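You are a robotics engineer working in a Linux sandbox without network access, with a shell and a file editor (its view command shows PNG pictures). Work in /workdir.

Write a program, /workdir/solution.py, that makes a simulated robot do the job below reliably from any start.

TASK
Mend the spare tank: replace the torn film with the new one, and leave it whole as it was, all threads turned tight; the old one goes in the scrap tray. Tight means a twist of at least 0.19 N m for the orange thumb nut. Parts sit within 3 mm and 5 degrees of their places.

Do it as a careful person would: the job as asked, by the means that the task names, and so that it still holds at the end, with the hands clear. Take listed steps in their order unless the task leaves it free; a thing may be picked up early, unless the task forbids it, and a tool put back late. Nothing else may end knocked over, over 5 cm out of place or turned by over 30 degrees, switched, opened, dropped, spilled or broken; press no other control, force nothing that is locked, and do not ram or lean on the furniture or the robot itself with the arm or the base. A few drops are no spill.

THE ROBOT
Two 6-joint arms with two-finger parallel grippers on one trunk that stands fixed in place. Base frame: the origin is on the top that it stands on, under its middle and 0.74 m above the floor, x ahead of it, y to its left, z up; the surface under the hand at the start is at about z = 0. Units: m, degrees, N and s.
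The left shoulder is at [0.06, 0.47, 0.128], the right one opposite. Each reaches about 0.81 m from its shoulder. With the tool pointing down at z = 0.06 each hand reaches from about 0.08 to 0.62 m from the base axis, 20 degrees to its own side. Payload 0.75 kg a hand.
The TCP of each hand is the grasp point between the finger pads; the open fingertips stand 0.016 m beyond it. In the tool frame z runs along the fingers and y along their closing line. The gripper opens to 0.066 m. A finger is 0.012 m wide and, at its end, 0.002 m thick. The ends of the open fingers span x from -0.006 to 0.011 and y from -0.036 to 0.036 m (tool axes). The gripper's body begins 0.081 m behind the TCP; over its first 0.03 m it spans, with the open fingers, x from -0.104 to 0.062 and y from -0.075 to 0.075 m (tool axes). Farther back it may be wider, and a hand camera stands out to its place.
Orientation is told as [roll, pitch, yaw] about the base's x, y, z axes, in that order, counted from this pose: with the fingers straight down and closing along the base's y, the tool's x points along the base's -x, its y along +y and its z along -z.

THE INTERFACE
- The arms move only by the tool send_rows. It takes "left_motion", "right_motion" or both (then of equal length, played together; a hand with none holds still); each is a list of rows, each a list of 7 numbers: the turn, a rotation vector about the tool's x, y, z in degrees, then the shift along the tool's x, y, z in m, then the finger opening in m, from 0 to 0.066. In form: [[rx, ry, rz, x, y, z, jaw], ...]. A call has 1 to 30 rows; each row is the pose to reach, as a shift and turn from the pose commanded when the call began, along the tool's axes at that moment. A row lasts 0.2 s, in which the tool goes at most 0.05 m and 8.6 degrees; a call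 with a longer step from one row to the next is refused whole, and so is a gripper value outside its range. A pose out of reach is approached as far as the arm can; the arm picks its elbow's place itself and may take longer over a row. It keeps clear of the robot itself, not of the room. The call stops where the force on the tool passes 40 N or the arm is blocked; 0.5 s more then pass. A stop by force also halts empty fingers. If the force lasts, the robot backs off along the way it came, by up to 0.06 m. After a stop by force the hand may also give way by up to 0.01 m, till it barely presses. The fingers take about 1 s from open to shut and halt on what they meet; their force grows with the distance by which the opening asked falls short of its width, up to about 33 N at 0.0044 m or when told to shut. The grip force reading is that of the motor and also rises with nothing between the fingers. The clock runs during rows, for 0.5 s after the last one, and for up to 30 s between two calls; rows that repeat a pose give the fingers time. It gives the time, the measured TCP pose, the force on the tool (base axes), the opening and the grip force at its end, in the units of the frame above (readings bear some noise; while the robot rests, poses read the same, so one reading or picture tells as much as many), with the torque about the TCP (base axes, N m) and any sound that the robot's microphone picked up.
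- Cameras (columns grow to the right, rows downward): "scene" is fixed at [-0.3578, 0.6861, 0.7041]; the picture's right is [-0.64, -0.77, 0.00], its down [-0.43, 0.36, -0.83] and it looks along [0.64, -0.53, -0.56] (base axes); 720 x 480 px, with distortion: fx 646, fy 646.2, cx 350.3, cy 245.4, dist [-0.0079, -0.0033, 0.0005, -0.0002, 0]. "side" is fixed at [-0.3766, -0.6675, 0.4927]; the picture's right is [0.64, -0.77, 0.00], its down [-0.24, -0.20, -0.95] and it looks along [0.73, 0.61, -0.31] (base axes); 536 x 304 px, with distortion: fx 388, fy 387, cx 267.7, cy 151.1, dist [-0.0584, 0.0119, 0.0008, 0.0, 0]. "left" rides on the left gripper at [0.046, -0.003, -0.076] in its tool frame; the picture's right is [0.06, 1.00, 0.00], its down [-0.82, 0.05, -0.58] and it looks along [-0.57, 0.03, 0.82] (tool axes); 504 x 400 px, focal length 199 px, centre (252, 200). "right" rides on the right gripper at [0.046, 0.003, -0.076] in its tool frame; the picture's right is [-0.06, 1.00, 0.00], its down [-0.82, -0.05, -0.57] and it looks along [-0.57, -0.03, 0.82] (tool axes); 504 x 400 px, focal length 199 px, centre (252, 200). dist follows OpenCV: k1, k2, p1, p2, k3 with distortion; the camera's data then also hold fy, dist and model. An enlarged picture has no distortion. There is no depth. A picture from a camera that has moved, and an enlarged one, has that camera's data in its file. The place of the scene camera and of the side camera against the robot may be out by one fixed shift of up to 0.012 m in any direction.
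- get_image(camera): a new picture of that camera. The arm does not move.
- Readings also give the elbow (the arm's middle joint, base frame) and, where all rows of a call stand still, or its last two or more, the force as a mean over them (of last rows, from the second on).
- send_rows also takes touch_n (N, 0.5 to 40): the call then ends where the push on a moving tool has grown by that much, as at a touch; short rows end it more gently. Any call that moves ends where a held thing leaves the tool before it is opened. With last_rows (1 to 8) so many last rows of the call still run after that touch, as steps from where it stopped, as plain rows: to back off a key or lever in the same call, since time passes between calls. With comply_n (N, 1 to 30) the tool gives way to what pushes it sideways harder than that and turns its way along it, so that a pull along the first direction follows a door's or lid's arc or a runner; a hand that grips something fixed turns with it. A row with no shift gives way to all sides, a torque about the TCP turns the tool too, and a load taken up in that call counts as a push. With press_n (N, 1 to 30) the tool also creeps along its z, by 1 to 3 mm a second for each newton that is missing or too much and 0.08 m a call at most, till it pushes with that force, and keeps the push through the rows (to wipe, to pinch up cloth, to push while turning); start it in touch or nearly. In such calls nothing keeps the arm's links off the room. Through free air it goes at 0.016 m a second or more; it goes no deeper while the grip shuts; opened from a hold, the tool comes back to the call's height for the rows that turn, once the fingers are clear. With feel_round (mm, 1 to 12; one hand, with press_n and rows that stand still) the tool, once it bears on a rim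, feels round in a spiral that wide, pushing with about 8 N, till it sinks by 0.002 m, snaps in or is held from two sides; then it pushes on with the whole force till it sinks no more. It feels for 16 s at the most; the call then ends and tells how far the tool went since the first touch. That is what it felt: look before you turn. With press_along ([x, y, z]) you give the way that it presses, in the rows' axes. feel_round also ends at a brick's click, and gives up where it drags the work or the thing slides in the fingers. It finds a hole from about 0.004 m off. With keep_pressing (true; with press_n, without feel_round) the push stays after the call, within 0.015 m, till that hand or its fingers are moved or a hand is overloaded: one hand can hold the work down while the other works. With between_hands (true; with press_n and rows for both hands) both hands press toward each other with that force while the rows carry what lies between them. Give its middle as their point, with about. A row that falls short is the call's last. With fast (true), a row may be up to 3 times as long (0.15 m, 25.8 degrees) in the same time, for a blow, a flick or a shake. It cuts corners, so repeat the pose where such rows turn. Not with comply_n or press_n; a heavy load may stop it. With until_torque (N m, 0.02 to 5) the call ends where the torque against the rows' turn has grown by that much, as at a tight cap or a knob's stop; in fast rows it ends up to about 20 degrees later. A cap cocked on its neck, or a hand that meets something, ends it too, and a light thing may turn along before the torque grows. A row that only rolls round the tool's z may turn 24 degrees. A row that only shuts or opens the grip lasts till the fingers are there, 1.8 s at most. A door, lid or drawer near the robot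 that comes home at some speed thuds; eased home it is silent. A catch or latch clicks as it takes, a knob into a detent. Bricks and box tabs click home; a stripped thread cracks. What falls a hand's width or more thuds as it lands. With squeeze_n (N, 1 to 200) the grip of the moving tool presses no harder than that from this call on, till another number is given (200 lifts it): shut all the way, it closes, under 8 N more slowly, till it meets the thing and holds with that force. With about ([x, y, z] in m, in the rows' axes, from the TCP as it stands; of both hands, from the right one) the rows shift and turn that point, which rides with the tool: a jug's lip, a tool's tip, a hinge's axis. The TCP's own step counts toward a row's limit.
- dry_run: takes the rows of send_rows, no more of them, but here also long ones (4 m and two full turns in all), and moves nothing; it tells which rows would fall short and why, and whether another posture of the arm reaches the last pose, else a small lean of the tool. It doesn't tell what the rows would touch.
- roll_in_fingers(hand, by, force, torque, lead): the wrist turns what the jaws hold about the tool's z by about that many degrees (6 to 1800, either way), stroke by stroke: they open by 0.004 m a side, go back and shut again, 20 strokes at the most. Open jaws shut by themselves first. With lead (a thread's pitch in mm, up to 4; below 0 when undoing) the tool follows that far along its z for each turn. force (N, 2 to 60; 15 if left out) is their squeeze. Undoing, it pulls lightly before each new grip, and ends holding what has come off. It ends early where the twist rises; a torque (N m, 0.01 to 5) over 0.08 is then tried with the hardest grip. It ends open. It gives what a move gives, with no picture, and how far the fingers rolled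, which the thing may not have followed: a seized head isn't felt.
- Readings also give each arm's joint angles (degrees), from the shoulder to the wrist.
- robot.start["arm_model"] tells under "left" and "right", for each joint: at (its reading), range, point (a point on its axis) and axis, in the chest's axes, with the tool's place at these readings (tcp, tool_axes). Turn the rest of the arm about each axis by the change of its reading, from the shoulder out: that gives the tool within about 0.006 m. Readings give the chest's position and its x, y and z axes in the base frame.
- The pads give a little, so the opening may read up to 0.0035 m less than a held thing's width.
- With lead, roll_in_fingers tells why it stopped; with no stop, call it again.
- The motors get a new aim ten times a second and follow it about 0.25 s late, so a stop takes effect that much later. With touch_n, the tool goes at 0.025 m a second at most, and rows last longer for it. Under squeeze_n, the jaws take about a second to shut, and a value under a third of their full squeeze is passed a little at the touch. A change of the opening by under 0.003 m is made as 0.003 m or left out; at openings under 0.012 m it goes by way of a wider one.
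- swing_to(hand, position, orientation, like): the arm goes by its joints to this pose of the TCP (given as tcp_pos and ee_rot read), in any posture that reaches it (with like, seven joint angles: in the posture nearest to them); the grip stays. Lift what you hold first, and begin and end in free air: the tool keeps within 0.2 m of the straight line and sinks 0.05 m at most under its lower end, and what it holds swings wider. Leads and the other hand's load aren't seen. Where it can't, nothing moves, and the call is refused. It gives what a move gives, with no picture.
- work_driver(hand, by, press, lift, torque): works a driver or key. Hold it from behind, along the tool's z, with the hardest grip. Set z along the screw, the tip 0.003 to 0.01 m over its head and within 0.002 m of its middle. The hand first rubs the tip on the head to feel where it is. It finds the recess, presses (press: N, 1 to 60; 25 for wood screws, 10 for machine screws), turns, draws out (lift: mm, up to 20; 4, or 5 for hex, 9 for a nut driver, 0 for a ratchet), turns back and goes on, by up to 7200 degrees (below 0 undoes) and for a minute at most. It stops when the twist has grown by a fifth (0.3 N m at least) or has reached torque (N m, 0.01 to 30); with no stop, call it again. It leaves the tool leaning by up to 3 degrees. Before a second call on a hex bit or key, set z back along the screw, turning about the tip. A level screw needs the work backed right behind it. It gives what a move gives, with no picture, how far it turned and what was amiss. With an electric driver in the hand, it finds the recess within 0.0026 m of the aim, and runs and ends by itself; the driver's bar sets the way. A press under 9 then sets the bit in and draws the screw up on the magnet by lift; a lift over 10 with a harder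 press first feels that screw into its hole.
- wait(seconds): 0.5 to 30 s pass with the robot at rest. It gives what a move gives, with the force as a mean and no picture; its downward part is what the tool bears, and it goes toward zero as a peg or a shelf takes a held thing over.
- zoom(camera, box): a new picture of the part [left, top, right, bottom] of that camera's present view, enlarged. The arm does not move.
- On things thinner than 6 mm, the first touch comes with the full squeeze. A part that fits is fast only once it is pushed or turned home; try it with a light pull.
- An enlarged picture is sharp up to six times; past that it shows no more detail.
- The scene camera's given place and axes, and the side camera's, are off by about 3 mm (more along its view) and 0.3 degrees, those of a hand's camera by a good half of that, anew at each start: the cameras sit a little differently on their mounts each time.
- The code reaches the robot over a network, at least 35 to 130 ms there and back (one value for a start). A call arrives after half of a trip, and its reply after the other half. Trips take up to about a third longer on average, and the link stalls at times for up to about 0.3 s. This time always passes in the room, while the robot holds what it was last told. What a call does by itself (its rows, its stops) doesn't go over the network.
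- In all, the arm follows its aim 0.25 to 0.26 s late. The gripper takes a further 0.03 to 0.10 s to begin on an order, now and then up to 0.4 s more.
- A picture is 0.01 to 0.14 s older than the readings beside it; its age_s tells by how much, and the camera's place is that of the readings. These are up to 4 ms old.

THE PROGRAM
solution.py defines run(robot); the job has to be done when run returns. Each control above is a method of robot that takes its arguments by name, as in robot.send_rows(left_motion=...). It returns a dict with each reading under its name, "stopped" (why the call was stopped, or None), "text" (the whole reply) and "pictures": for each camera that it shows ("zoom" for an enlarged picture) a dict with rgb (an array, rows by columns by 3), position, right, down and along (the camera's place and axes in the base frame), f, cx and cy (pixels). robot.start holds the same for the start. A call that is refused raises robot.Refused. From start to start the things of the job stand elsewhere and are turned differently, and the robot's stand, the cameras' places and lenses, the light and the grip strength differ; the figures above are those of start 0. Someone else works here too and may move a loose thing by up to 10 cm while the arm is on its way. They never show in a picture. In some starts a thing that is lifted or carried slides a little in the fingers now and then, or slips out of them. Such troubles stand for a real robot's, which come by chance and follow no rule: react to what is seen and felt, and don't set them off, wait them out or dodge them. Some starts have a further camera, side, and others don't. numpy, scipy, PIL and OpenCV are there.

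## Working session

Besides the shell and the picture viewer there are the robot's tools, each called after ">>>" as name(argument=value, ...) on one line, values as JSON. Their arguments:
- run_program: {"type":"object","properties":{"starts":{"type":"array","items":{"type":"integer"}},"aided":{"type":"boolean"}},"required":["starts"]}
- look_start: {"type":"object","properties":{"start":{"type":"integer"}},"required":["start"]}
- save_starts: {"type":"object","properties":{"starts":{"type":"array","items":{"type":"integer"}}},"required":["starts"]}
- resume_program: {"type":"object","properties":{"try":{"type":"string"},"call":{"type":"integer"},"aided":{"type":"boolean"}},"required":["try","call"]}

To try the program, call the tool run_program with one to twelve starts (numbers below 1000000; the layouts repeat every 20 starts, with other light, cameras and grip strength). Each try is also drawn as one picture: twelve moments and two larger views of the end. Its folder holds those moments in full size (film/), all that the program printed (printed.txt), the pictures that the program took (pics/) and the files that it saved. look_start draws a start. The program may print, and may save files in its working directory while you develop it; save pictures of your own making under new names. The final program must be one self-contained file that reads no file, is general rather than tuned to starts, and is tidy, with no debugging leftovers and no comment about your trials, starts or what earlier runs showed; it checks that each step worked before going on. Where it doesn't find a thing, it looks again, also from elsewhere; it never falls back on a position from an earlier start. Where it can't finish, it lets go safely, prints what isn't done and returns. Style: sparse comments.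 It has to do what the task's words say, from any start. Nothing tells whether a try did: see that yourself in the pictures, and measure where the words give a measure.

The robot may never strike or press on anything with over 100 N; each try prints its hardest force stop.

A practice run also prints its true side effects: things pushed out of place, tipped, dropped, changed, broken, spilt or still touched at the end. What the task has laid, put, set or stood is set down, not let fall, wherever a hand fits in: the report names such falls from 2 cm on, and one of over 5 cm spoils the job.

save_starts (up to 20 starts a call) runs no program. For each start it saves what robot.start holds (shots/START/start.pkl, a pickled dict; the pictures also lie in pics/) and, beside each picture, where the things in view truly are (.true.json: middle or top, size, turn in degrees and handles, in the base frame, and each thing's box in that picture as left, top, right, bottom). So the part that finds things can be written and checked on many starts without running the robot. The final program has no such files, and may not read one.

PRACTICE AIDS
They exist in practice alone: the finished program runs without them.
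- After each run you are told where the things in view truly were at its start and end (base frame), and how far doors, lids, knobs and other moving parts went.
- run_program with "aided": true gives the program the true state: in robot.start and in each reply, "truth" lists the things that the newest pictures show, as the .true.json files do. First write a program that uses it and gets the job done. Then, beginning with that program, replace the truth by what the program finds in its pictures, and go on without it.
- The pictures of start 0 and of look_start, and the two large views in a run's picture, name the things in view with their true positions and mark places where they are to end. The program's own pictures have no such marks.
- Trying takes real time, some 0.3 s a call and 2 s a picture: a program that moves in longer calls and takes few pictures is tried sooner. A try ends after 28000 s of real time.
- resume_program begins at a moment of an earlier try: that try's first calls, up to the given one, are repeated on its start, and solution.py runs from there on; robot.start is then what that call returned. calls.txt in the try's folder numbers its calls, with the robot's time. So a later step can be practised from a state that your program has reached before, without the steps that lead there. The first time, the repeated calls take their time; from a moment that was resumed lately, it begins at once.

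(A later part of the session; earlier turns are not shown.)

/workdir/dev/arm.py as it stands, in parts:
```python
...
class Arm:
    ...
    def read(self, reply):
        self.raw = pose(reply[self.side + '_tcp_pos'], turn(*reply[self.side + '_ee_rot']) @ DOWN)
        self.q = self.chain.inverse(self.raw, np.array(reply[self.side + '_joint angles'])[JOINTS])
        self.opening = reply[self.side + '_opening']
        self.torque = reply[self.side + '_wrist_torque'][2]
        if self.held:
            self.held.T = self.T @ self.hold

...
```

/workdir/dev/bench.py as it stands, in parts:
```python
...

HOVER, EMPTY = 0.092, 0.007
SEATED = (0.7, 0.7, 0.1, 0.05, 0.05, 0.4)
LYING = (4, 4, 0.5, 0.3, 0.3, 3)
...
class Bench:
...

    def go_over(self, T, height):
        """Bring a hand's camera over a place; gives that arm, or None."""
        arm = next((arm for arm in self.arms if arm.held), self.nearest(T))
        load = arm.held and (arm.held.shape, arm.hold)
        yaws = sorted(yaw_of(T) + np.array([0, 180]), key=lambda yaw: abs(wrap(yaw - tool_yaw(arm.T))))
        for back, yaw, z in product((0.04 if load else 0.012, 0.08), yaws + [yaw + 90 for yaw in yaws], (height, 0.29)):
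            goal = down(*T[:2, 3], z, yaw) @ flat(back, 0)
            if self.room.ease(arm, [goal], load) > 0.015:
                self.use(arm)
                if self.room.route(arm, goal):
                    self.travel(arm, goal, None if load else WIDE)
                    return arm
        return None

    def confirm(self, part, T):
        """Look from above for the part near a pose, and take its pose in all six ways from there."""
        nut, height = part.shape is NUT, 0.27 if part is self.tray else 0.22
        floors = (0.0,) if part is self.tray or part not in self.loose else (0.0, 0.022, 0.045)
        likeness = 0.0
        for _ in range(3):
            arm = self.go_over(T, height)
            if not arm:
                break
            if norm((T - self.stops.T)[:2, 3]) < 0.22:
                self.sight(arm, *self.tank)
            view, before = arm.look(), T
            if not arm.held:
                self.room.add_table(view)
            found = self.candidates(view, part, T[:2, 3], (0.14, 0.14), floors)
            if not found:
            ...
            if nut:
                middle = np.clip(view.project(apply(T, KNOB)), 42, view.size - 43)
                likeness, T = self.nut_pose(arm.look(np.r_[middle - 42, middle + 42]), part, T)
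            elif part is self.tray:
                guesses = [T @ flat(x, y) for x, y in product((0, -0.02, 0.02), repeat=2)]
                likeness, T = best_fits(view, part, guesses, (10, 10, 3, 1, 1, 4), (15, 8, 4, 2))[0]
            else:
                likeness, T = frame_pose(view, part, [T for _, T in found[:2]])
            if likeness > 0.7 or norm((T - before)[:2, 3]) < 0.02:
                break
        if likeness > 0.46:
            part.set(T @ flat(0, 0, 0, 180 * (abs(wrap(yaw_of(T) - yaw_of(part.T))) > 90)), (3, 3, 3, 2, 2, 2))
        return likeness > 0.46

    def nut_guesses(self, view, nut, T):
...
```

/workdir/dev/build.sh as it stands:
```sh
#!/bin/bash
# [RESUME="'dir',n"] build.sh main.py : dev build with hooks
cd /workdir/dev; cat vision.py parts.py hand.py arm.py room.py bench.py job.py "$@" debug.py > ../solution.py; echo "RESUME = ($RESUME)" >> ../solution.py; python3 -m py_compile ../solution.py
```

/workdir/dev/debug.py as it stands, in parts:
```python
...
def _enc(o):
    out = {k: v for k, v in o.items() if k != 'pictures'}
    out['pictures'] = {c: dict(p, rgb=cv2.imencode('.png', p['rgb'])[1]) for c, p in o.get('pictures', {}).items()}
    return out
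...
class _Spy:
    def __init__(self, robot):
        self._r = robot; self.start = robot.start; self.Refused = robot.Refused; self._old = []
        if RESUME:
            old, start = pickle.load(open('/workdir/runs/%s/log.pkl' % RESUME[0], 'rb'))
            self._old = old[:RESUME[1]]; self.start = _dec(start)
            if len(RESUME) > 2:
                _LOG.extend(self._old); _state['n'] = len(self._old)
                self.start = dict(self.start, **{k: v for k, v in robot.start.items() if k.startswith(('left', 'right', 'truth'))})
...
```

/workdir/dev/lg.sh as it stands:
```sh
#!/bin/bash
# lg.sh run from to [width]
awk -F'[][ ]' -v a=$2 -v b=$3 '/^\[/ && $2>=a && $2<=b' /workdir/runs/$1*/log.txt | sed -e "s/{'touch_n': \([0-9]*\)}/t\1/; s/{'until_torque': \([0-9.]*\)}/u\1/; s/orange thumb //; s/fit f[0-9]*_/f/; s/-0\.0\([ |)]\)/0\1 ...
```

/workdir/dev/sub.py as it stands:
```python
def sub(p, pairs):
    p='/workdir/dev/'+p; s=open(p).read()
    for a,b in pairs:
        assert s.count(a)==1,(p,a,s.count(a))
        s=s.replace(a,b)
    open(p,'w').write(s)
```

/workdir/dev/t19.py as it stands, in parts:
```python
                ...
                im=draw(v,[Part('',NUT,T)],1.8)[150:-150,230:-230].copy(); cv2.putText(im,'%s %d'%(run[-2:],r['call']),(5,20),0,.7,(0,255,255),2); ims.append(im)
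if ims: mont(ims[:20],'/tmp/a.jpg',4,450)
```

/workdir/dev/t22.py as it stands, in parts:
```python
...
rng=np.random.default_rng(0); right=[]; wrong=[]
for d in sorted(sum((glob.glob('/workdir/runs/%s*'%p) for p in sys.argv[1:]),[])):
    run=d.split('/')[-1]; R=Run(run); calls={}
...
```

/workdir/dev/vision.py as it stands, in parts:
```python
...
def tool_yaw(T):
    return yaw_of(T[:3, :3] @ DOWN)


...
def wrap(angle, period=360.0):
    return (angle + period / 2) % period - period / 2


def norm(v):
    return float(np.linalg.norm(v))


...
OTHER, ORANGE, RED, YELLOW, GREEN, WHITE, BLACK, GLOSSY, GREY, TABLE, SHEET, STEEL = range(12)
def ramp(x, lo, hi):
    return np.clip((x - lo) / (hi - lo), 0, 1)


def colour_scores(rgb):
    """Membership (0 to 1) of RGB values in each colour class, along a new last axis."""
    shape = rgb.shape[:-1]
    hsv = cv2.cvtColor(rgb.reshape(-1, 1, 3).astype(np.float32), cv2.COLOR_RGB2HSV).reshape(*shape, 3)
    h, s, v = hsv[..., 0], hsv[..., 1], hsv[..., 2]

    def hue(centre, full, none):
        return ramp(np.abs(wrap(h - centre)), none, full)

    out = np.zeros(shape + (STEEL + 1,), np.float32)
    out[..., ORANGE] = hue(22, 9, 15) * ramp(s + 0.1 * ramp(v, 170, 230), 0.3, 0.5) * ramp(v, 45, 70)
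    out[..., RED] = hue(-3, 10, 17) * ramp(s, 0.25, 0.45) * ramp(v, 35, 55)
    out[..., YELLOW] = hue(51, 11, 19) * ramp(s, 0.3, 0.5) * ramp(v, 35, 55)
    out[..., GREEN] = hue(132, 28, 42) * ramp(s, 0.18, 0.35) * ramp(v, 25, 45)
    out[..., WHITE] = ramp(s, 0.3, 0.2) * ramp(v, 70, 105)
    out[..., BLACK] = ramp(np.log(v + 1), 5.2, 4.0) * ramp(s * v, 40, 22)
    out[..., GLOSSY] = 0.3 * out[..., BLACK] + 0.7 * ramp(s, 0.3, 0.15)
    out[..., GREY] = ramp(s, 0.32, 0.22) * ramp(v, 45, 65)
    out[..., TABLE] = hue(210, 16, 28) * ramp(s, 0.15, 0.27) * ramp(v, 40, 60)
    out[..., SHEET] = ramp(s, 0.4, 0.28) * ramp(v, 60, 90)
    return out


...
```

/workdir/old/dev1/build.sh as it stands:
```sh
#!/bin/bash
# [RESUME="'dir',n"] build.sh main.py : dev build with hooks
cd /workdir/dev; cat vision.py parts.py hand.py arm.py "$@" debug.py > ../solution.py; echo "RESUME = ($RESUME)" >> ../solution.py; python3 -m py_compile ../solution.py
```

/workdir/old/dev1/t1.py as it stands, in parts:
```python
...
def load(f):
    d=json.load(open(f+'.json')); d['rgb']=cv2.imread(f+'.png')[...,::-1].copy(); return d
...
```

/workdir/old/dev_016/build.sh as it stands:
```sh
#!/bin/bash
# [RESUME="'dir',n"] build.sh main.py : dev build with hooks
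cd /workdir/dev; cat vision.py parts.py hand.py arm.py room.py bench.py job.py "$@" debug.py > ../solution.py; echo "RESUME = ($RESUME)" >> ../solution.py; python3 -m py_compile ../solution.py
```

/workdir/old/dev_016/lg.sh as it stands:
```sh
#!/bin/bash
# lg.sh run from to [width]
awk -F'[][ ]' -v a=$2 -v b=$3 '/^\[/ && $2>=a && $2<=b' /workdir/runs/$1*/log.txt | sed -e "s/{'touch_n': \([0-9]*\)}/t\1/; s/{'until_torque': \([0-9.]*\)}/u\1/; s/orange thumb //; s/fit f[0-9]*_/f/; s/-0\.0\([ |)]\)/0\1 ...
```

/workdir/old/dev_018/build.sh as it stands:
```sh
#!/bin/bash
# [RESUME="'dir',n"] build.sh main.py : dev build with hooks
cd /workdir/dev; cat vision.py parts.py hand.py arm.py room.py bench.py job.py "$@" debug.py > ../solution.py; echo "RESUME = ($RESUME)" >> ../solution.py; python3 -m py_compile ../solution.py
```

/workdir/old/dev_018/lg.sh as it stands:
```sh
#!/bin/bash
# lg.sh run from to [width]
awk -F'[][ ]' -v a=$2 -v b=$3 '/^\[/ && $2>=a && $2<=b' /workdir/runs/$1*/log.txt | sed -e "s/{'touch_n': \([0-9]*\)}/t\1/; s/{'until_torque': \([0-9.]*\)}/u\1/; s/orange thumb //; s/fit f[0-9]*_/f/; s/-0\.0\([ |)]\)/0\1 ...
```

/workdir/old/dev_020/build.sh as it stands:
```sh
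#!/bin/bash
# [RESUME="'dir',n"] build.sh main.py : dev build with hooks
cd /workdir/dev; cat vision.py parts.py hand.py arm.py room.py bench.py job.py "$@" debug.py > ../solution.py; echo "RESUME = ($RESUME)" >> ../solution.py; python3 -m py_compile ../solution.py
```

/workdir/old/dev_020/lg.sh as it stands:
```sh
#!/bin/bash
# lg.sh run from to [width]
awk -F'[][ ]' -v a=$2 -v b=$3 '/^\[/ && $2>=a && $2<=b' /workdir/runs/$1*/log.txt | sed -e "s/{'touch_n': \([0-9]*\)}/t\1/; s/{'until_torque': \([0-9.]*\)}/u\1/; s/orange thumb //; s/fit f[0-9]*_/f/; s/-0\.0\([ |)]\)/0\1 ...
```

```bash
cd /workdir; cat > /tmp/pic.py <<'E'
import sys,pickle,glob,cv2,numpy as np
d=glob.glob('/workdir/runs/%s*'%sys.argv[1])[0]
log,start=pickle.load(open(d+'/log.pkl','rb'))
ims=[]
for n in sys.argv[2:]:
    name,kw,o=log[int(n)-1]
    for c,p in o['pictures'].items():
        im=cv2.imdecode(p['rgb'],1)[...,::-1].copy(); k=min(600/im.shape[1],476/im.shape[0]); im=cv2.resize(im,None,fx=k,fy=k); im=cv2.copyMakeBorder(im,0,476-im.shape[0],0,600-im.shape[1],0)
        cv2.putText(im,n+c,(5,468),0,.7,(0,255,255),2); ims.append(im)
n=min(3,len(ims)); ims+=[ims[0]*0]*(-len(ims)%n)
cv2.imwrite('/tmp/a.jpg',np.vstack([np.hstack(ims[k:k+n]) for k in range(0,len(ims),n)]))
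E
cp /tmp/pic.py dev/pic.py; python3 dev/pic.py 023_start104 91 98 101 103 105
```

```text
(no output)
```

View /tmp/a.jpg

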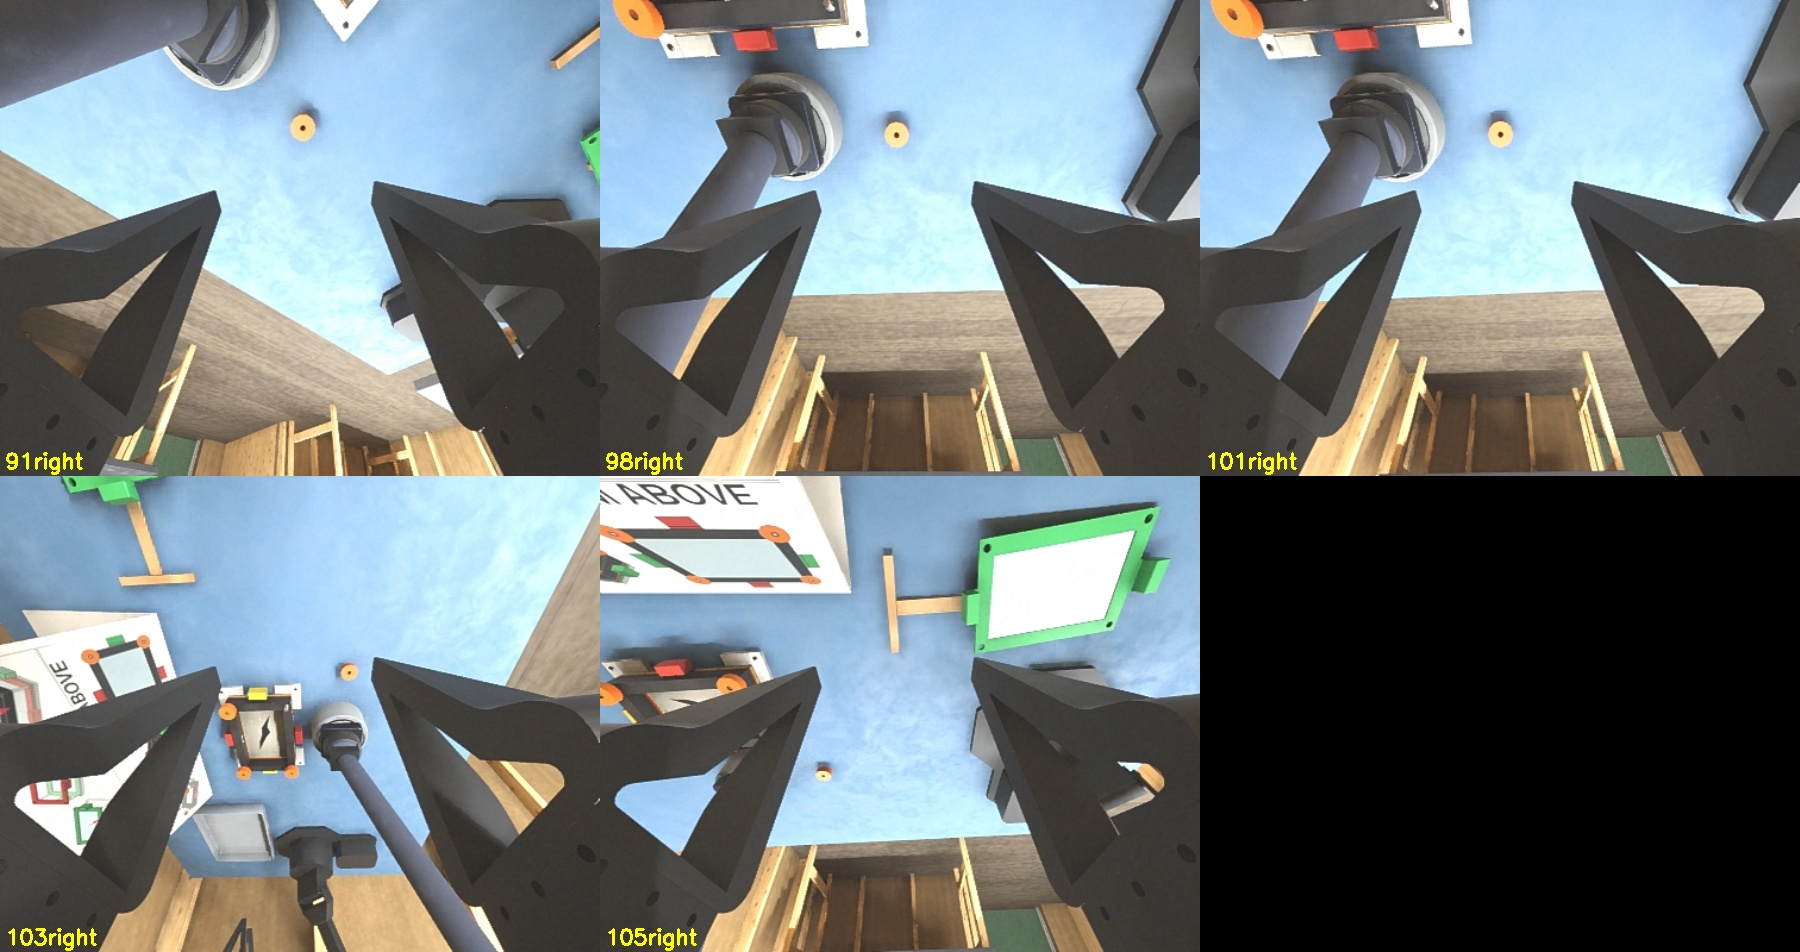

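```bash
cd /workdir; cat > /tmp/c.py <<'E'
import sys,pickle,glob,cv2,numpy as np
exec(open('/workdir/dev/vision.py').read())
d=glob.glob('/workdir/runs/023_start104*')[0]
log,start=pickle.load(open(d+'/log.pkl','rb'))
for n,pts in ((91,[(303,120),(296,128),(310,130)]),(98,[(297,127),(290,135),(38,10)]),(103,[(349-0,666-476),(343,672-476),(258,693-476),(150,580-476)]),(105,[(1889-1000-0,600-476)])):
    im=cv2.imdecode(log[n-1][2]['pictures']['right']['rgb'],1).astype(np.float32)
    for x,y in pts:
        if n==105: x=289
        v=im[int(y*400/476),int(x*504/600)]
        print(n,v,cv2.cvtColor(v[None,None],cv2.COLOR_RGB2HSV).ravel().round(2),colour_scores(v[None])[0,[ORANGE,YELLOW]].round(2))
E
python3 /tmp/c.py
```

```text
91 [255. 218. 140.] [ 40.7    0.45 255.  ] [0.   0.75]
91 [251. 221. 144.] [ 43.18   0.43 251.  ] [0.   0.63]
91 [253. 214. 138.] [ 39.65   0.45 253.  ] [0.   0.74]
98 [254. 229. 152.] [ 45.29   0.4  254.  ] [0.   0.51]
98 [254. 232. 156.] [ 46.53   0.39 254.  ] [0.   0.43]
98 [253. 172.  78.] [ 32.23   0.69 253.  ] [0.8  0.03]
103 [255. 220. 150.] [ 40.     0.41 255.  ] [0.   0.56]
103 [255. 213. 134.] [ 39.17   0.47 255.  ] [0.   0.78]
103 [255. 255. 107.] [ 60.     0.58 255.  ] [0. 1.]
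103 [248. 196. 132.] [ 33.1    0.47 248.  ] [0.65 0.12]
105 [247. 204. 154.] [ 32.26   0.38 247.  ] [0.7  0.01]
```

```bash
cd /workdir; python3 dev/pic.py 023_start106 273 284 342 415; dev/lg.sh 023_start106 509 548 170 | grep -v "best_fits" | cut -c1-200; head -30 dev/t23.py
```

```text
[509 982s] CARRY nut right -0.04048064329864277 (-133.1 -152.7 24.9|0.1 0.9 96.0)
[510 988s] send r 20 [-129.9 -149.2 80.3] [-0.9 -1.1 94.8] F [-0.2 -0.2 0.7] Tz -0.06 op 39.7 0 travel<close_in
[511 988s] f761 <genexpr><register nut 74/80 (-133.1 -152.5 5.9|-0.8 0.2 6.0) arm [-0. 0.72 0.35 0.51 0.13 0.03]
[511 988s] f762 <genexpr><register nut 74/80 (-133.1 -152.5 5.9|-0.8 0.2 6.0) arm [-0.01 0.72 0.36 0.52 0.13 0.03]
[512 990s] send r 5 [-131.2 -147.9 42.5] [-0.6 -1.9 95.3] F [-0.3 0.9 1.2] Tz 0.06 op 39.7 0 settle<close_in
[513 992s] send r 3 [-131.2 -148. 42.2] [-0.6 -1.9 95.3] F [0.4 0.3 1.1] Tz 0 op 39.7 0 settle<close_in
[514 993s] send r 3 [-131.1 -148. 41.1] [-0.6 -2.0 95.3] F [0.0 0.1 1.4] Tz 0 op 39.7 0.1 settle<close_in
[515 993s] f763 <genexpr><register nut 78/82 (-132.4 -151.8 6.1|-1.0 0.2 6.0) arm [0.31 0.74 0.25 -0.47 -0.02 0. ]
[515 993s] f764 <genexpr><register nut 78/82 (-132.4 -151.8 6.1|-1.0 0.2 6.0) arm [0.32 0.74 0.25 -0.48 -0. 0. ]
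[516 994s] send r 3 [-130.4 -147.8 41.3] [-0.9 -1.6 95.3] F [1.0 -0.8 -0.4] Tz -0.05 op 39.7 0.1 settle<close_in
[517 996s] send r 3 [-129.4 -146. 41.5] [-0.6 -1.2 95.4] F [1.2 -3.1 -0.4] Tz -0.04 op 39.7 0.1 settle<close_in
[518 996s] f765 <genexpr><register nut 78/81 arm [0.05 0.13 -0.06 -0.21 0.05 -0. ]
[518 996s] f766 <genexpr><register nut 78/81 arm [0.05 0.12 -0.05 -0.2 0.05 -0. ]
[519 999s] send r 9 t5 [-130.4 -146.4 15.7] [-0.4 -1.0 94.8] F [0.1 0.8 0.6] Tz 0 op 39.7 0.1 lower<approach
[520 1000s] send r 2 [-130.2 -146.3 15. ] [-0.4 -1.1 95.0] F [-0.3 0.4 6.1] Tz -0.05 op 25.3 33.0 grip<take
[520 1000s] TRUTH nut (91 135 42 y-90 t0) (-123 -152 8 y-160 t0) (188 135 42 y-90 t0) (189 -16 42 y-90 t0)
[521 1002s] send r 8 [-130.8 -146.3 35.3] [-0.4 -1.0 95.0] F [0.5 0.3 -2.2] Tz 0 op 25.3 32.9 take<carry
[521 1002s] TRUTH nut (91 135 42 y-90 t0) (-124 -152 28 y-160 t0) (188 135 42 y-90 t0) (189 -16 42 y-90 t0)
[522 1002s] f767 <genexpr><register nut 55/63 (-133.3 -151.6 26.5|-1.2 0.2 5.8) arm [0. 0. 0. 0. 0. 0.]
[523 1004s] send r 6 [-131.1 -146.3 81.9] [-0.4 -1.1 95.0] F [-0.9 0.1 -2.0] Tz -0.03 op 25.3 33.2 rise<travel
[523 1004s] TRUTH nut (91 135 42 y-90 t0) (-124 -152 75 y-160 t0) (188 135 42 y-90 t0) (189 -16 42 y-90 t0)
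[524 1006s] send r 6 [-45.6 -166.4 82.7] [-0.7 -1.8 92.2] F [-1.1 3.1 -0.3] Tz 0 op 25.3 33.3 travel<set_down
[524 1006s] TRUTH nut (91 135 42 y-90 t0) (-39 -173 75 y-163 t1) (188 135 42 y-90 t0) (189 -16 42 y-90 t0)
[525 1009s] send r 11 [199.7 -110.9 81.5] [-1.7 -0.7 89.1] F [-0.9 -2.0 -0.6] Tz -0.04 op 25.3 32.6 travel<set_down
[525 1009s] TRUTH nut (91 135 42 y-90 t0) (203 -117 72 y-166 t1) (188 135 42 y-90 t0) (189 -16 42 y-90 t0)
[526 1009s] f768 <genexpr><register stop 2/69 torn 0/2 gask 0/53 rim 12/181 nut 10/74 nut 12/96 nut 60/63 (194.3 -112.1 72.6|-0.2 0.2 -0.1) arm [-1.94 1.32 -0.24 -0.77 0.
[526 1009s] f769 <genexpr><register nut 61/64 (194.3 -112.1 72.6|-0.2 0.2 -0.1) arm [0. 0. 0. 0. 0. 0.]
[527 1012s] send r 7 [201.2 -110.1 21.3] [-1.8 -0.8 89.3] F [0.1 0.8 0.9] Tz 0.07 op 25.3 33.2 settle<set_down
[527 1012s] TRUTH nut (91 135 42 y-90 t0) (204 -116 12 y-165 t1) (188 135 42 y-90 t0) (189 -16 42 y-90 t0)
[528 1013s] send r 6 t5 [201.2 -110.4 16.5] [-1.9 -0.9 89.2] F [0.5 -0.2 0.6] Tz 0.02 op 25.3 33.5 STOP row 4 lower<set_down
[528 1013s] TRUTH nut (91 135 42 y-90 t0) (204 -116 8 y-166 t1) (188 135 42 y-90 t0) (189 -16 42 y-90 t0)
[529 1014s] send r 5 t5 [201.1 -111.7 16.5] [-1.9 -0.6 89.3] F [0.8 -0.5 -0.3] Tz -0.03 op 25.3 33.5 STOP row 3 lower<set_down
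[529 1014s] TRUTH nut (91 135 42 y-90 t0) (204 -117 8 y-165 t1) (188 135 42 y-90 t0) (189 -16 42 y-90 t0)
[530 1015s] send r 5 t12 [201.2 -110.7 16.9] [-2.0 -0.8 89.2] F [0.1 -0.4 -0.6] Tz 0.01 op 25.3 32.5 STOP row 4 lower<set_down
[530 1015s] TRUTH nut (91 135 42 y-90 t0) (204 -116 8 y-166 t1) (188 135 42 y-90 t0) (189 -16 42 y-90 t0)
[530 1015s] TROUBLE something is in the way of the nut
[531 1018s] send r 7 [202.2 -108.2 87.1] [-2.4 -1.8 89.5] F [1.1 0.2 -2.3] Tz -0.04 op 25.3 33.2 rise<travel
[531 1018s] TRUTH nut (91 135 42 y-90 t0) (205 -114 78 y-165 t1) (188 135 42 y-90 t0) (189 -16 42 y-90 t0)
[532 1020s] send r 9 [191.8 -293. 83.8] [-2.3 -0.8 89.4] F [0.2 2.3 0.3] Tz -0.06 op 25.3 33.0 travel<set_down
[532 1020s] TRUTH nut (91 135 42 y-90 t0) (194 -298 74 y-165 t1) (188 135 42 y-90 t0) (189 -16 42 y-90 t0)
[533 1020s] f770 <genexpr><register stop 6/83 torn 0/52 gask 2/99 rim 91/330 nut 3/84 nut 4/71 nut 0/48 nut 60/64 (186.5 -292.5 75.0|0.5 -0.2 0.2) arm [-0.18 -2.21 -0.36 
[533 1020s] f771 <genexpr><register nut 60/64 (186.5 -292.5 75.0|0.5 -0.2 0.2) arm [0. 0. 0. 0. 0. 0.]
[534 1022s] send r 7 [192.5 -298.6 18.7] [-1.8 -0.2 89.2] F [-0.2 0.6 1.3] Tz -0.01 op 25.3 32.2 settle<set_down
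[534 1022s] TRUTH nut (91 135 42 y-90 t0) (194 -304 9 y-166 t1) (188 135 42 y-90 t0) (189 -16 42 y-90 t0)
[535 1024s] send r 3 [193.1 -296.9 21.7] [-2.2 -0.2 89.4] F [0.2 0 -2.0] Tz 0 op 25.3 33.2 settle<set_down
[535 1024s] TRUTH nut (91 135 42 y-90 t0) (195 -302 12 y-165 t1) (188 135 42 y-90 t0) (189 -16 42 y-90 t0)
[536 1025s] send r 7 t5 [192.6 -297.5 17.5] [-2.0 0 89.4] F [0.8 -0.4 0.0] Tz -0.01 op 25.3 33.4 STOP row 3 lower<set_down
[536 1025s] TRUTH nut (91 135 42 y-90 t0) (195 -303 8 y-165 t1) (188 135 42 y-90 t0) (189 -16 42 y-90 t0)
[537 1026s] send r 6 t5 [193.1 -296.6 17.3] [-2.2 -0.2 89.4] F [-0.5 -0.3 -0.6] Tz -0.02 op 25.3 33.0 STOP row 3 lower<set_down
[537 1026s] TRUTH nut (91 135 42 y-90 t0) (195 -302 8 y-165 t1) (188 135 42 y-90 t0) (189 -16 42 y-90 t0)
[538 1028s] send r 5 t12 [193.5 -294.8 17.1] [-2.2 -0.7 89.1] F [0.2 0.7 1.1] Tz -0.03 op 25.3 32.9 STOP row 3 lower<set_down
[538 1028s] TRUTH nut (91 135 42 y-90 t0) (195 -300 8 y-165 t0) (188 135 42 y-90 t0) (189 -16 42 y-90 t0)
[539 1029s] send r 5 t5 [193.3 -295. 17.1] [-2.1 -0.7 89.1] F [0.0 0.3 0.2] Tz -0.04 op 25.3 33.3 STOP row 3 lower<let_go
[540 1030s] send r 5 t12 [193.6 -294.7 17. ] [-2.3 -0.8 89.1] F [0.1 -0.1 -0.2] Tz 0.03 op 25.3 33.1 STOP row 3 lower<let_go
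[540 1030s] TRUTH nut (91 135 42 y-90 t0) (196 -300 8 y-165 t0) (188 135 42 y-90 t0) (189 -16 42 y-90 t0)
[541 1031s] send r 2 [193.7 -294.3 17. ] [-2.3 -1.0 89.1] F [1.0 -1.0 0.3] Tz 0.01 op 37.1 0.1 grip<let_go
[541 1031s] TRUTH nut (91 135 42 y-90 t0) (195 -300 8 y-165 t0) (188 135 42 y-90 t0) (189 -16 42 y-90 t0)
[542 1033s] send r 7 [194.6 -291.4 87.2] [-2.7 -2.0 89.6] F [-0.4 -0.5 -1.8] Tz -0.04 op 37.1 0.1 rise<let_go
[543 1037s] send r 19 [206.6 -296.5 210.6] [-0.6 2.9 178.1] F [-0.2 1.1 -1.2] Tz -0.03 op 65.9 0 travel<go_over
[545 1039s] send r 6 [202.5 -290.8 103.2] [0.1 1.9 179.0] F [0.6 0 2.6] Tz 0.03 op 65.9 0 travel<go_over
[547 1039s] RELAY right 2.936815715370255e-19 (177.3 -293.5 5.5|0.3 28.4 -0.4) (182.0 -293.6 25.3|0.0 0 179.0) to (180.0 -296.0 0|0 0 -44.5) (176.3 -292.3 19.7|0.0 28.4 1
[548 1042s] send r 3 [188.8 -293.7 84.8] [-0.8 2.4 178.5] F [2.1 1.2 0.1] Tz 0.01 op 40.0 0.1 travel<close_in
# frame_pose on the recorded pictures of confirm
exec(open('/workdir/dev/refit.py').read().split("if __name__")[0])
for f in('arm','room','bench'): exec(open('/workdir/dev/%s.py'%f).read())
import time
for d in sorted(sum((glob.glob('/workdir/runs/%s*'%p) for p in sys.argv[2:]),[])):
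    run=d.split('/')[-1]; R=Run(run); calls={}
    for r in pickle.load(open(d+'/fits.pkl','rb')):
        if r['who']=='best_fits' and len(r['reaches'])==6 and sys.argv[1] in r['parts'][0][0]: calls.setdefault(r['call'],[]).append(r)
    for c,rs in calls.items():
        r=rs[0]; p=list(R.log[c-1][2]['pictures'].values())[0]
        v=View(dict(p,rgb=cv2.imdecode(p['rgb'],1))); v.eye,v.axes,v.hidden=r['eye'],r['axes'],cv2.imdecode(r['hidden'],0)
        name,shape=r['parts'][0][:2]; part=Part(name,globals()[shape],np.eye(4)); step=5 if len(rs)>2 else 1
        t=time.time(); like,T=frame_pose(v,part,[q['parts'][0][2] for q in rs[::step]])
        tr=true_of(R,c,name)[0]; old=max(q['matched'][0]/(q['expected'][0]+8) for q in rs)
        print(run[-3:],c,name,'%.2f -> %.2f'%(old,like),((apply(T,(0,0,.01))-tr['centre'])*1000).round(),'tilt %.0f/%.0f'%(tilt_of(T),tr['tilt']),'%.1fs'%(time.time()-t))
```

View /tmp/a.jpg

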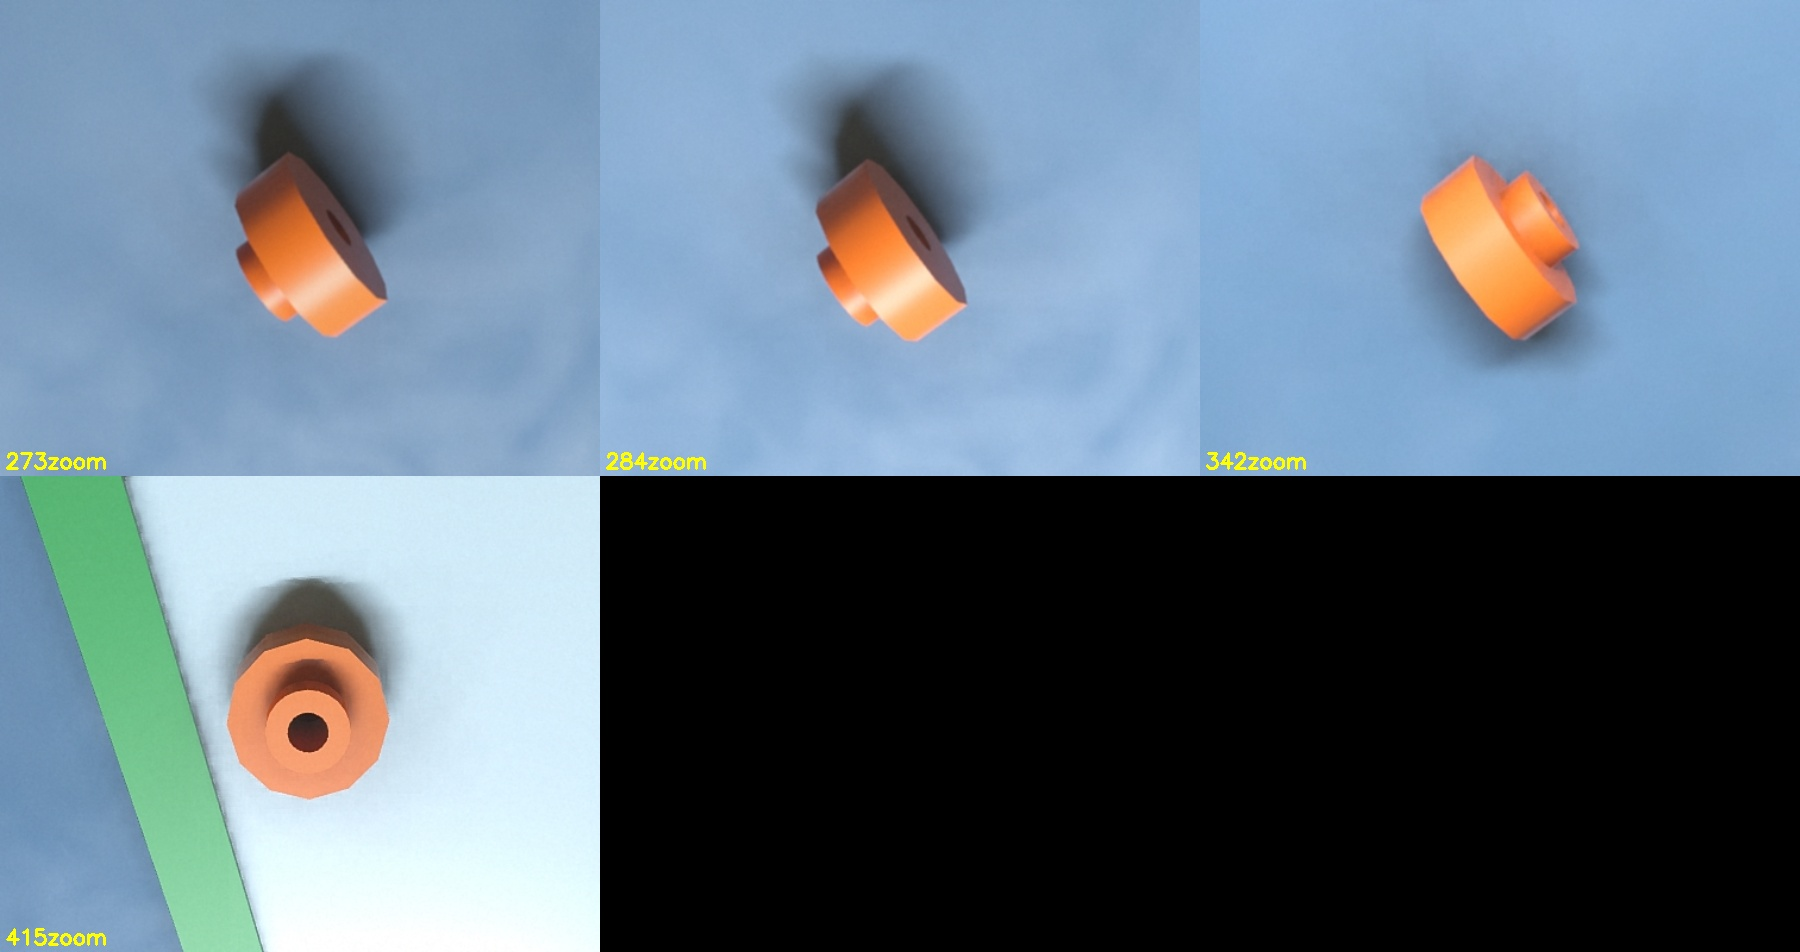

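```bash
cd /workdir; cp -r dev old/dev_023; cat > /tmp/e.py <<'E'
exec(open('/workdir/dev/sub.py').read())
sub('vision.py',[("""    out[..., ORANGE] = hue(22, 9, 15) * ramp(s + 0.1 * ramp(v, 170, 230), 0.3, 0.5) * ramp(v, 45, 70)
""","""    # In bright light the red of orange clips, which turns it pale and yellowish.
    r, g, b = np.moveaxis(rgb, -1, 0)
    clipped = ramp(r, 238, 248) * ramp(r - g, 2, 12) * ramp(np.abs(g - b - 85), 35, 22)
    out[..., ORANGE] = np.maximum(clipped, hue(22, 9, 15) * ramp(s + 0.1 * ramp(v, 170, 230), 0.3, 0.5) * ramp(v, 45, 70))
""")])
sub('bench.py',[("""    def go_over(self, T, height):
        \"\"\"Bring a hand's camera over a place; gives that arm, or None.\"\"\"""","""    def go_over(self, T, height, about_face):
        \"\"\"Bring a hand's camera over a place, with the least turn or facing the other way; gives that arm, or None.\"\"\""""),
("key=lambda yaw: abs(wrap(yaw - tool_yaw(arm.T))))","key=lambda yaw: abs(wrap(yaw - tool_yaw(arm.T))), reverse=about_face)"),
("""        for _ in range(3):
            arm = self.go_over(T, height)
""","""        for _ in range(3):
            arm = self.go_over(T, height, bool(0 < likeness < SURE))
"""),
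("""            if likeness > 0.7 or norm((T - before)[:2, 3]) < 0.02:
                break
        if likeness > 0.46:""","""            if likeness > 0.7 or norm((T - before)[:2, 3]) < 0.02 and not 0.25 < likeness < SURE:
                break
        if likeness > SURE:"""),
("        return likeness > 0.46\n","        return likeness > SURE\n"),
("HOVER, EMPTY = 0.092, 0.007\n","HOVER, EMPTY, SURE = 0.092, 0.007, 0.46\n")])
E
python3 /tmp/e.py; python3 /tmp/c.py; head -12 dev/t19.py dev/t20.py dev/t21.py dev/t22.py | cut -c1-200; cat dev/refit.py
```

```text
91 [255. 218. 140.] [ 40.7    0.45 255.  ] [1.   0.75]
91 [251. 221. 144.] [ 43.18   0.43 251.  ] [1.   0.63]
91 [253. 214. 138.] [ 39.65   0.45 253.  ] [1.   0.74]
98 [254. 229. 152.] [ 45.29   0.4  254.  ] [1.   0.51]
98 [254. 232. 156.] [ 46.53   0.39 254.  ] [1.   0.43]
98 [253. 172.  78.] [ 32.23   0.69 253.  ] [1.   0.03]
103 [255. 220. 150.] [ 40.     0.41 255.  ] [1.   0.56]
103 [255. 213. 134.] [ 39.17   0.47 255.  ] [1.   0.78]
103 [255. 255. 107.] [ 60.     0.58 255.  ] [0. 1.]
103 [248. 196. 132.] [ 33.1    0.47 248.  ] [1.   0.12]
105 [247. 204. 154.] [ 32.26   0.38 247.  ] [0.7  0.01]
==> dev/t19.py <==
# nut poses in the recorded close-ups of confirm
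exec(open('/workdir/dev/refit.py').read().split("if __name__")[0])
for f in('arm','room','bench'): exec(open('/workdir/dev/%s.py'%f).read())
import time
ims=[]
for d in sorted(glob.glob('/workdir/runs/%s*'%sys.argv[1])):
    run=d.split('/')[-1]; R=Run(run); recs=pickle.load(open(d+'/fits.pkl','rb')); done=set(); tank=None
    for r in recs:
        if r['arm'] is not None and len(r['parts'])>=8: tank=[p for p in r['parts'] if not p[4]]
        if r['who'].startswith('best_fit') and r['parts'][0][1]=='NUT' and r['call'] not in done and R.log[r['call']-1][0]=='zoom':
            done.add(r['call']); p=list(R.log[r['call']-1][2]['pictures'].values())[0]
            v=View(dict(p,rgb=cv2.imdecode(p['rgb'],1))); v.eye,v.axes,v.hidden=r['eye'],r['axes'],cv2.imdecode(r['hidden'],0)

==> dev/t20.py <==
# register() on recorded sightings: new against recorded
exec(open('/workdir/dev/refit.py').read().split("if __name__")[0])
for f in('arm','room','bench'): exec(open('/workdir/dev/%s.py'%f).read())
mode=sys.argv[2]; rows=[]
for d in sorted(glob.glob('/workdir/runs/%s*'%sys.argv[1])):
    run=d.split('/')[-1]; R=Run(run); calls={}
    for r in pickle.load(open(d+'/fits.pkl','rb')):
        if r['who'] in('<genexpr>','register') and r['arm'] is not None: calls.setdefault(r['call'],[]).append(r)
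    for c,rs in calls.items():
        k=[list(r['first'])[0] for r in rs if r['first']]; best=max(rs,key=lambda r:r['matched'].sum())
        v,parts,arm=None,None,None
        if mode=='loose':

==> dev/t21.py <==
import glob,pickle,sys,numpy as np,re
np.set_printoptions(precision=1,suppress=True,linewidth=200)
for pat in sys.argv[1:]:
  for d in sorted(glob.glob('/workdir/runs/%s*'%pat)):
    last={}; out=[]
    for l in open(d+'/log.txt'):
        m=re.match(r"\[(\d+) \d+s\] send (\w) (\d+) (\{.*?\})? *\[ *(\S+) +(\S+) +(\S+) *\].*?op (\S+) \S+ (STOP row +(\d+))?.*?(\S+)$",l.strip())
        if not m: continue
        z=float(m[7])
        if m[4] and 'touch' in m[4] and m[9] and int(m[10])<int(m[3])-2:
            out.append('%s:%s %s/%s %.0f>%.0f'%(m[1],m[11].replace('_dropping<','')[:9],m[10],m[3],last[m[2]],z))
        last[m[2]]=z

==> dev/t22.py <==
# rim: shares of right and wrong fits, all edges and sure edges only
exec(open('/workdir/dev/refit.py').read().split("if __name__")[0])
for f in('arm','room','bench'): exec(open('/workdir/dev/%s.py'%f).read())
def shares(fit,v,i):
    bodies=[(p.shape,fit.apparent(k)@p.T) for k,p in enumerate(fit.parts)]
    P,N,a,b,o=outline(v,bodies); m=o==i; P,N,a,b=P[m],N[m],a[m],b[m]
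    if len(P)<5: return 0,0,0
    scale=v.f/1000/np.median(v.depth(P)); seen,q=find_edges(v,P,N,a,b,round(float(np.clip(scale,2,60))))
    hit=(q>.25)&(np.abs(((seen-v.project(P))*N).sum(1))<max(1,.4*scale)); sure=~(np.isin(a,(BLACK,GLOSSY))&np.isin(b,(BLACK,GLOSSY)))
    return fit.share(fit.parts[i]),hit[sure].mean(),sure.sum()
rng=np.random.default_rng(0); right=[]; wrong=[]
for d in sorted(sum((glob.glob('/workdir/runs/%s*'%p) for p in sys.argv[1:]),[])):
exec(open('/workdir/dev/tools.py').read())
def records(run):
    R = Run(run)
    for r in pickle.load(open('/workdir/runs/%s/fits.pkl' % run, 'rb')):
        if r['who'] == 'sight': yield R, r
def true_of(R, call, name):
    for _, _, o in R.log[:call][::-1]:
        ts = [t for t in o.get('truth') or [] if name in t['name']]
        if ts: return ts
def rebuild(R, r):
    o = R.log[r['call'] - 1][2]; p = list(o['pictures'].values())[0]
    v = View(dict(p, rgb=cv2.imdecode(p['rgb'], 1))); v.eye, v.axes, v.hidden = r['eye'], r['axes'], cv2.imdecode(r['hidden'], 0)
    arm = Cam(r['arm'][0], [1] * 6); arm.cov = r['arm'][1]; parts = []
    for name, shape, T, cov, held in r['parts']:
        p = Part(name, globals()[shape], T); p.cov = cov; parts.append(p)
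        if held: arm.held = p
    return v, parts, arm
def refit(R, r):
    v, parts, arm = rebuild(R, r); first = {}
    for k in r['first']:
        mover = (parts + [arm])[k]; sought = [mover] if mover is not arm else [p for p in parts if p is not arm.held]
        d = np.sqrt(np.diag(arm.cov + sought[0].cov)); span = min(0.045, 2.5 * np.hypot(d[:2].max() / 1000, np.radians(d[3:5].max()) * norm(v.eye - sought[0].T[:3, 3])))
        first = {mover: search(v, parts, sought, span, max(0.002, span / 12), np.arange(-3, 4) * min(3.0, d[5]))}
    return Fit([v], parts, r['reaches'], arm, first), v, parts, arm
def show(fit, v, s=1.5):
    return draw(v, [Part('', p.shape, fit.apparent(i) @ p.T) for i, p in enumerate(fit.parts)], s)
if __name__ == '__main__':
    ims = []
    for run in ['015_start40', '015_start46', '015_start53', '015_start59']:
        for R, r in records(run):
            names = [p[0] for p in r['parts']]
            if 'rim' not in names: continue
            i = names.index('rim')
            if r['expected'][i] < 170 or names.count('nut') > 2: continue
            fit, v, parts, arm = refit(R, r)
            t = true_of(R, r['call'], 'rim')[0]; off = parts[0].T[:3, 3] - np.r_[truths(int(run.split('start')[1]) % 20)['steel bottom plate']['centre'][:2], 0]
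            T = fit.motion(i) @ parts[i].T
            print(run[-2:], r['call'], 'H' if r['parts'][i][4] else ' ', '%d/%d -> %d/%d' % (r['matched'][i], r['expected'][i], fit.matched[i], fit.expected[i]), 'err', ((apply(T, (0, 0, .01)) - off - t['centre']) * 1000).round(1), 'tilt %.1f' % tilt_of(T), t['tilt'])
            if r['parts'][i][4] or parts[i].T[2, 3] < 0.01: ims.append(show(fit, v, 1))
    ims = ims[:12]; ims += [ims[0] * 0] * (12 - len(ims))
    cv2.imwrite('/tmp/a.jpg', np.vstack([np.hstack(ims[k:k + 4]) for k in (0, 4, 8)]))
```

```bash
cd /workdir; tail -n +13 dev/t19.py; python3 dev/t19.py 023_start106 | cut -c1-150
```

```text
            b=Bench.__new__(Bench); b.table=Part('t',GROUND,np.eye(4)); b.loose=[]; b.tank=[Part(n,globals()[s],T) for n,s,T,c,h in tank[:8]]
            T0=r['parts'][0][2]
            if T0[1,3]<-0.6: continue
            t=time.time(); like,T=b.nut_pose(v,Part('nut',NUT,T0),T0)
            tr=min(true_of(R,r['call'],'nut'),key=lambda t:norm(np.array(t['centre'])-T[:3,3]))
            print(run[-2:],r['call'],'%.2f'%like,(apply(T,(0,0,.0075))*1000).round(),'tilt %.0f'%tilt_of(T),'| true',np.array(tr['centre'])*1000,tr['tilt'],'%.1fs'%(time.time()-t),'  <<<<' if abs(tilt_of(T)-tr['tilt'])>10 or like<.5 else '')
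            if '%s:%d'%(run[-2:],r['call']) in sys.argv[2:]:
                im=draw(v,[Part('',NUT,T)],1.8)[150:-150,230:-230].copy(); cv2.putText(im,'%s %d'%(run[-2:],r['call']),(5,20),0,.7,(0,255,255),2); ims.append(im)
if ims: mont(ims[:20],'/tmp/a.jpg',4,450)
06 110 0.82 [-41. -63.   8.] tilt 179 | true [-38. -64.   8.] 180 0.4s 
06 127 0.91 [-120.  -10.    6.] tilt 179 | true [-120.  -12.    8.] 180 0.4s 
06 161 0.85 [-178.  -84.   15.] tilt 91 | true [-179.  -87.   14.] 90 0.4s 
06 188 0.77 [-174.  -88.   11.] tilt 1 | true [-172.  -94.    8.] 0 0.4s 
06 212 0.71 [118.  41.  17.] tilt 1 | true [120.  40.  18.] 0 0.9s 
06 244 0.87 [ -3. 130.   7.] tilt 179 | true [  0. 131.   8.] 180 0.4s 
06 273 0.29 [-24. 177.  13.] tilt 88 | true [-22. 175.  13.] 90 0.4s   <<<<
06 284 0.33 [-25. 177.  13.] tilt 89 | true [-22. 175.  13.] 90 0.4s   <<<<
06 291 0.31 [-25. 177.  13.] tilt 88 | true [-22. 175.  13.] 90 0.5s   <<<<
06 342 0.66 [-24. 175.  13.] tilt 91 | true [-22. 175.  13.] 90 0.5s 
06 366 0.81 [-187.  177.    9.] tilt 1 | true [-186.  175.    8.] 0 0.5s 
06 415 0.87 [  53. -178.    7.] tilt 179 | true [ 184. -142.   99.] 41 0.4s   <<<<
06 435 0.88 [  54. -176.    7.] tilt 180 | true [  56. -179.   10.] 180 0.5s 
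06 454 0.89 [  78. -159.    8.] tilt 180 | true [  80. -160.   10.] 180 0.4s 
06 484 0.78 [-123. -153.   18.] tilt 90 | true [-116. -153.   14.] 90 0.5s 
06 509 0.83 [-133. -153.   13.] tilt 1 | true [-123. -152.    8.] 0 0.5s 
06 547 0.63 [ 181. -294.   12.] tilt 28 | true [ 195. -300.    8.] 0 0.4s   <<<<
06 572 0.85 [ 187. -302.   12.] tilt 1 | true [ 199. -310.    8.] 0 0.5s 
```

View /tmp/a.jpg

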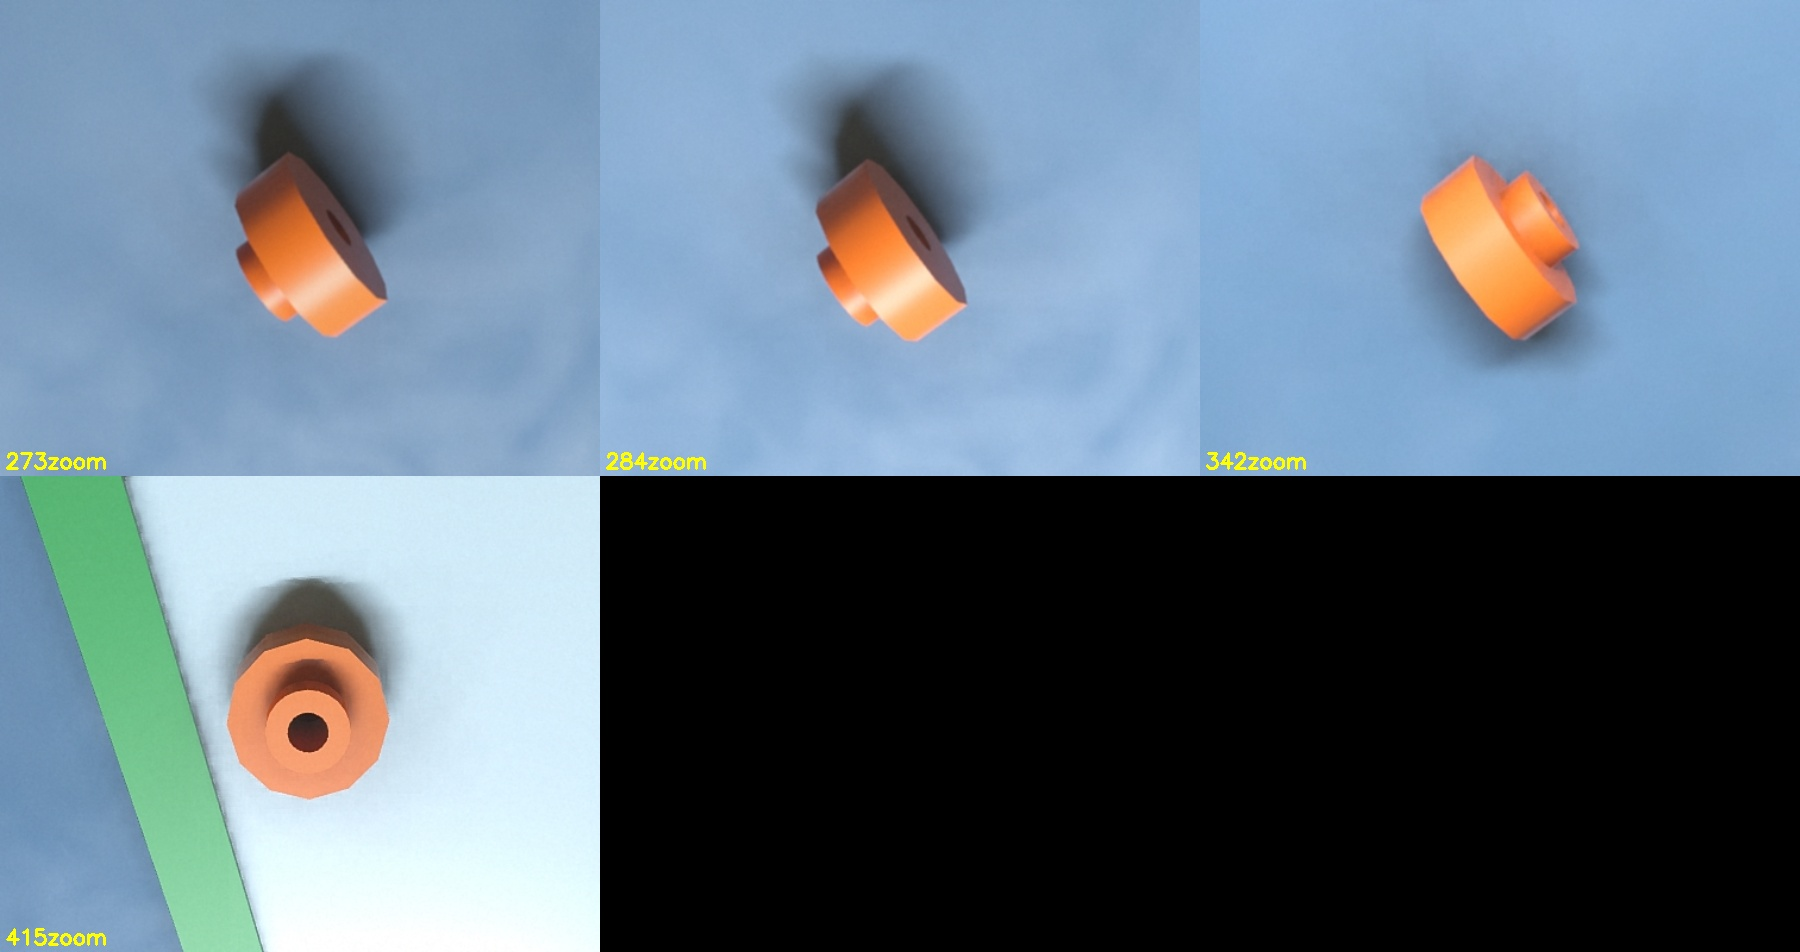

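```bash
cd /workdir; dev/build.sh; tail -2 solution.py; df -h /workdir | tail -1; du -sh runs
```

```text
DRAW_ALL = False
RESUME = ()
/dev/vda        252G  7.3G   74G   9% /
5.8G	runs
```

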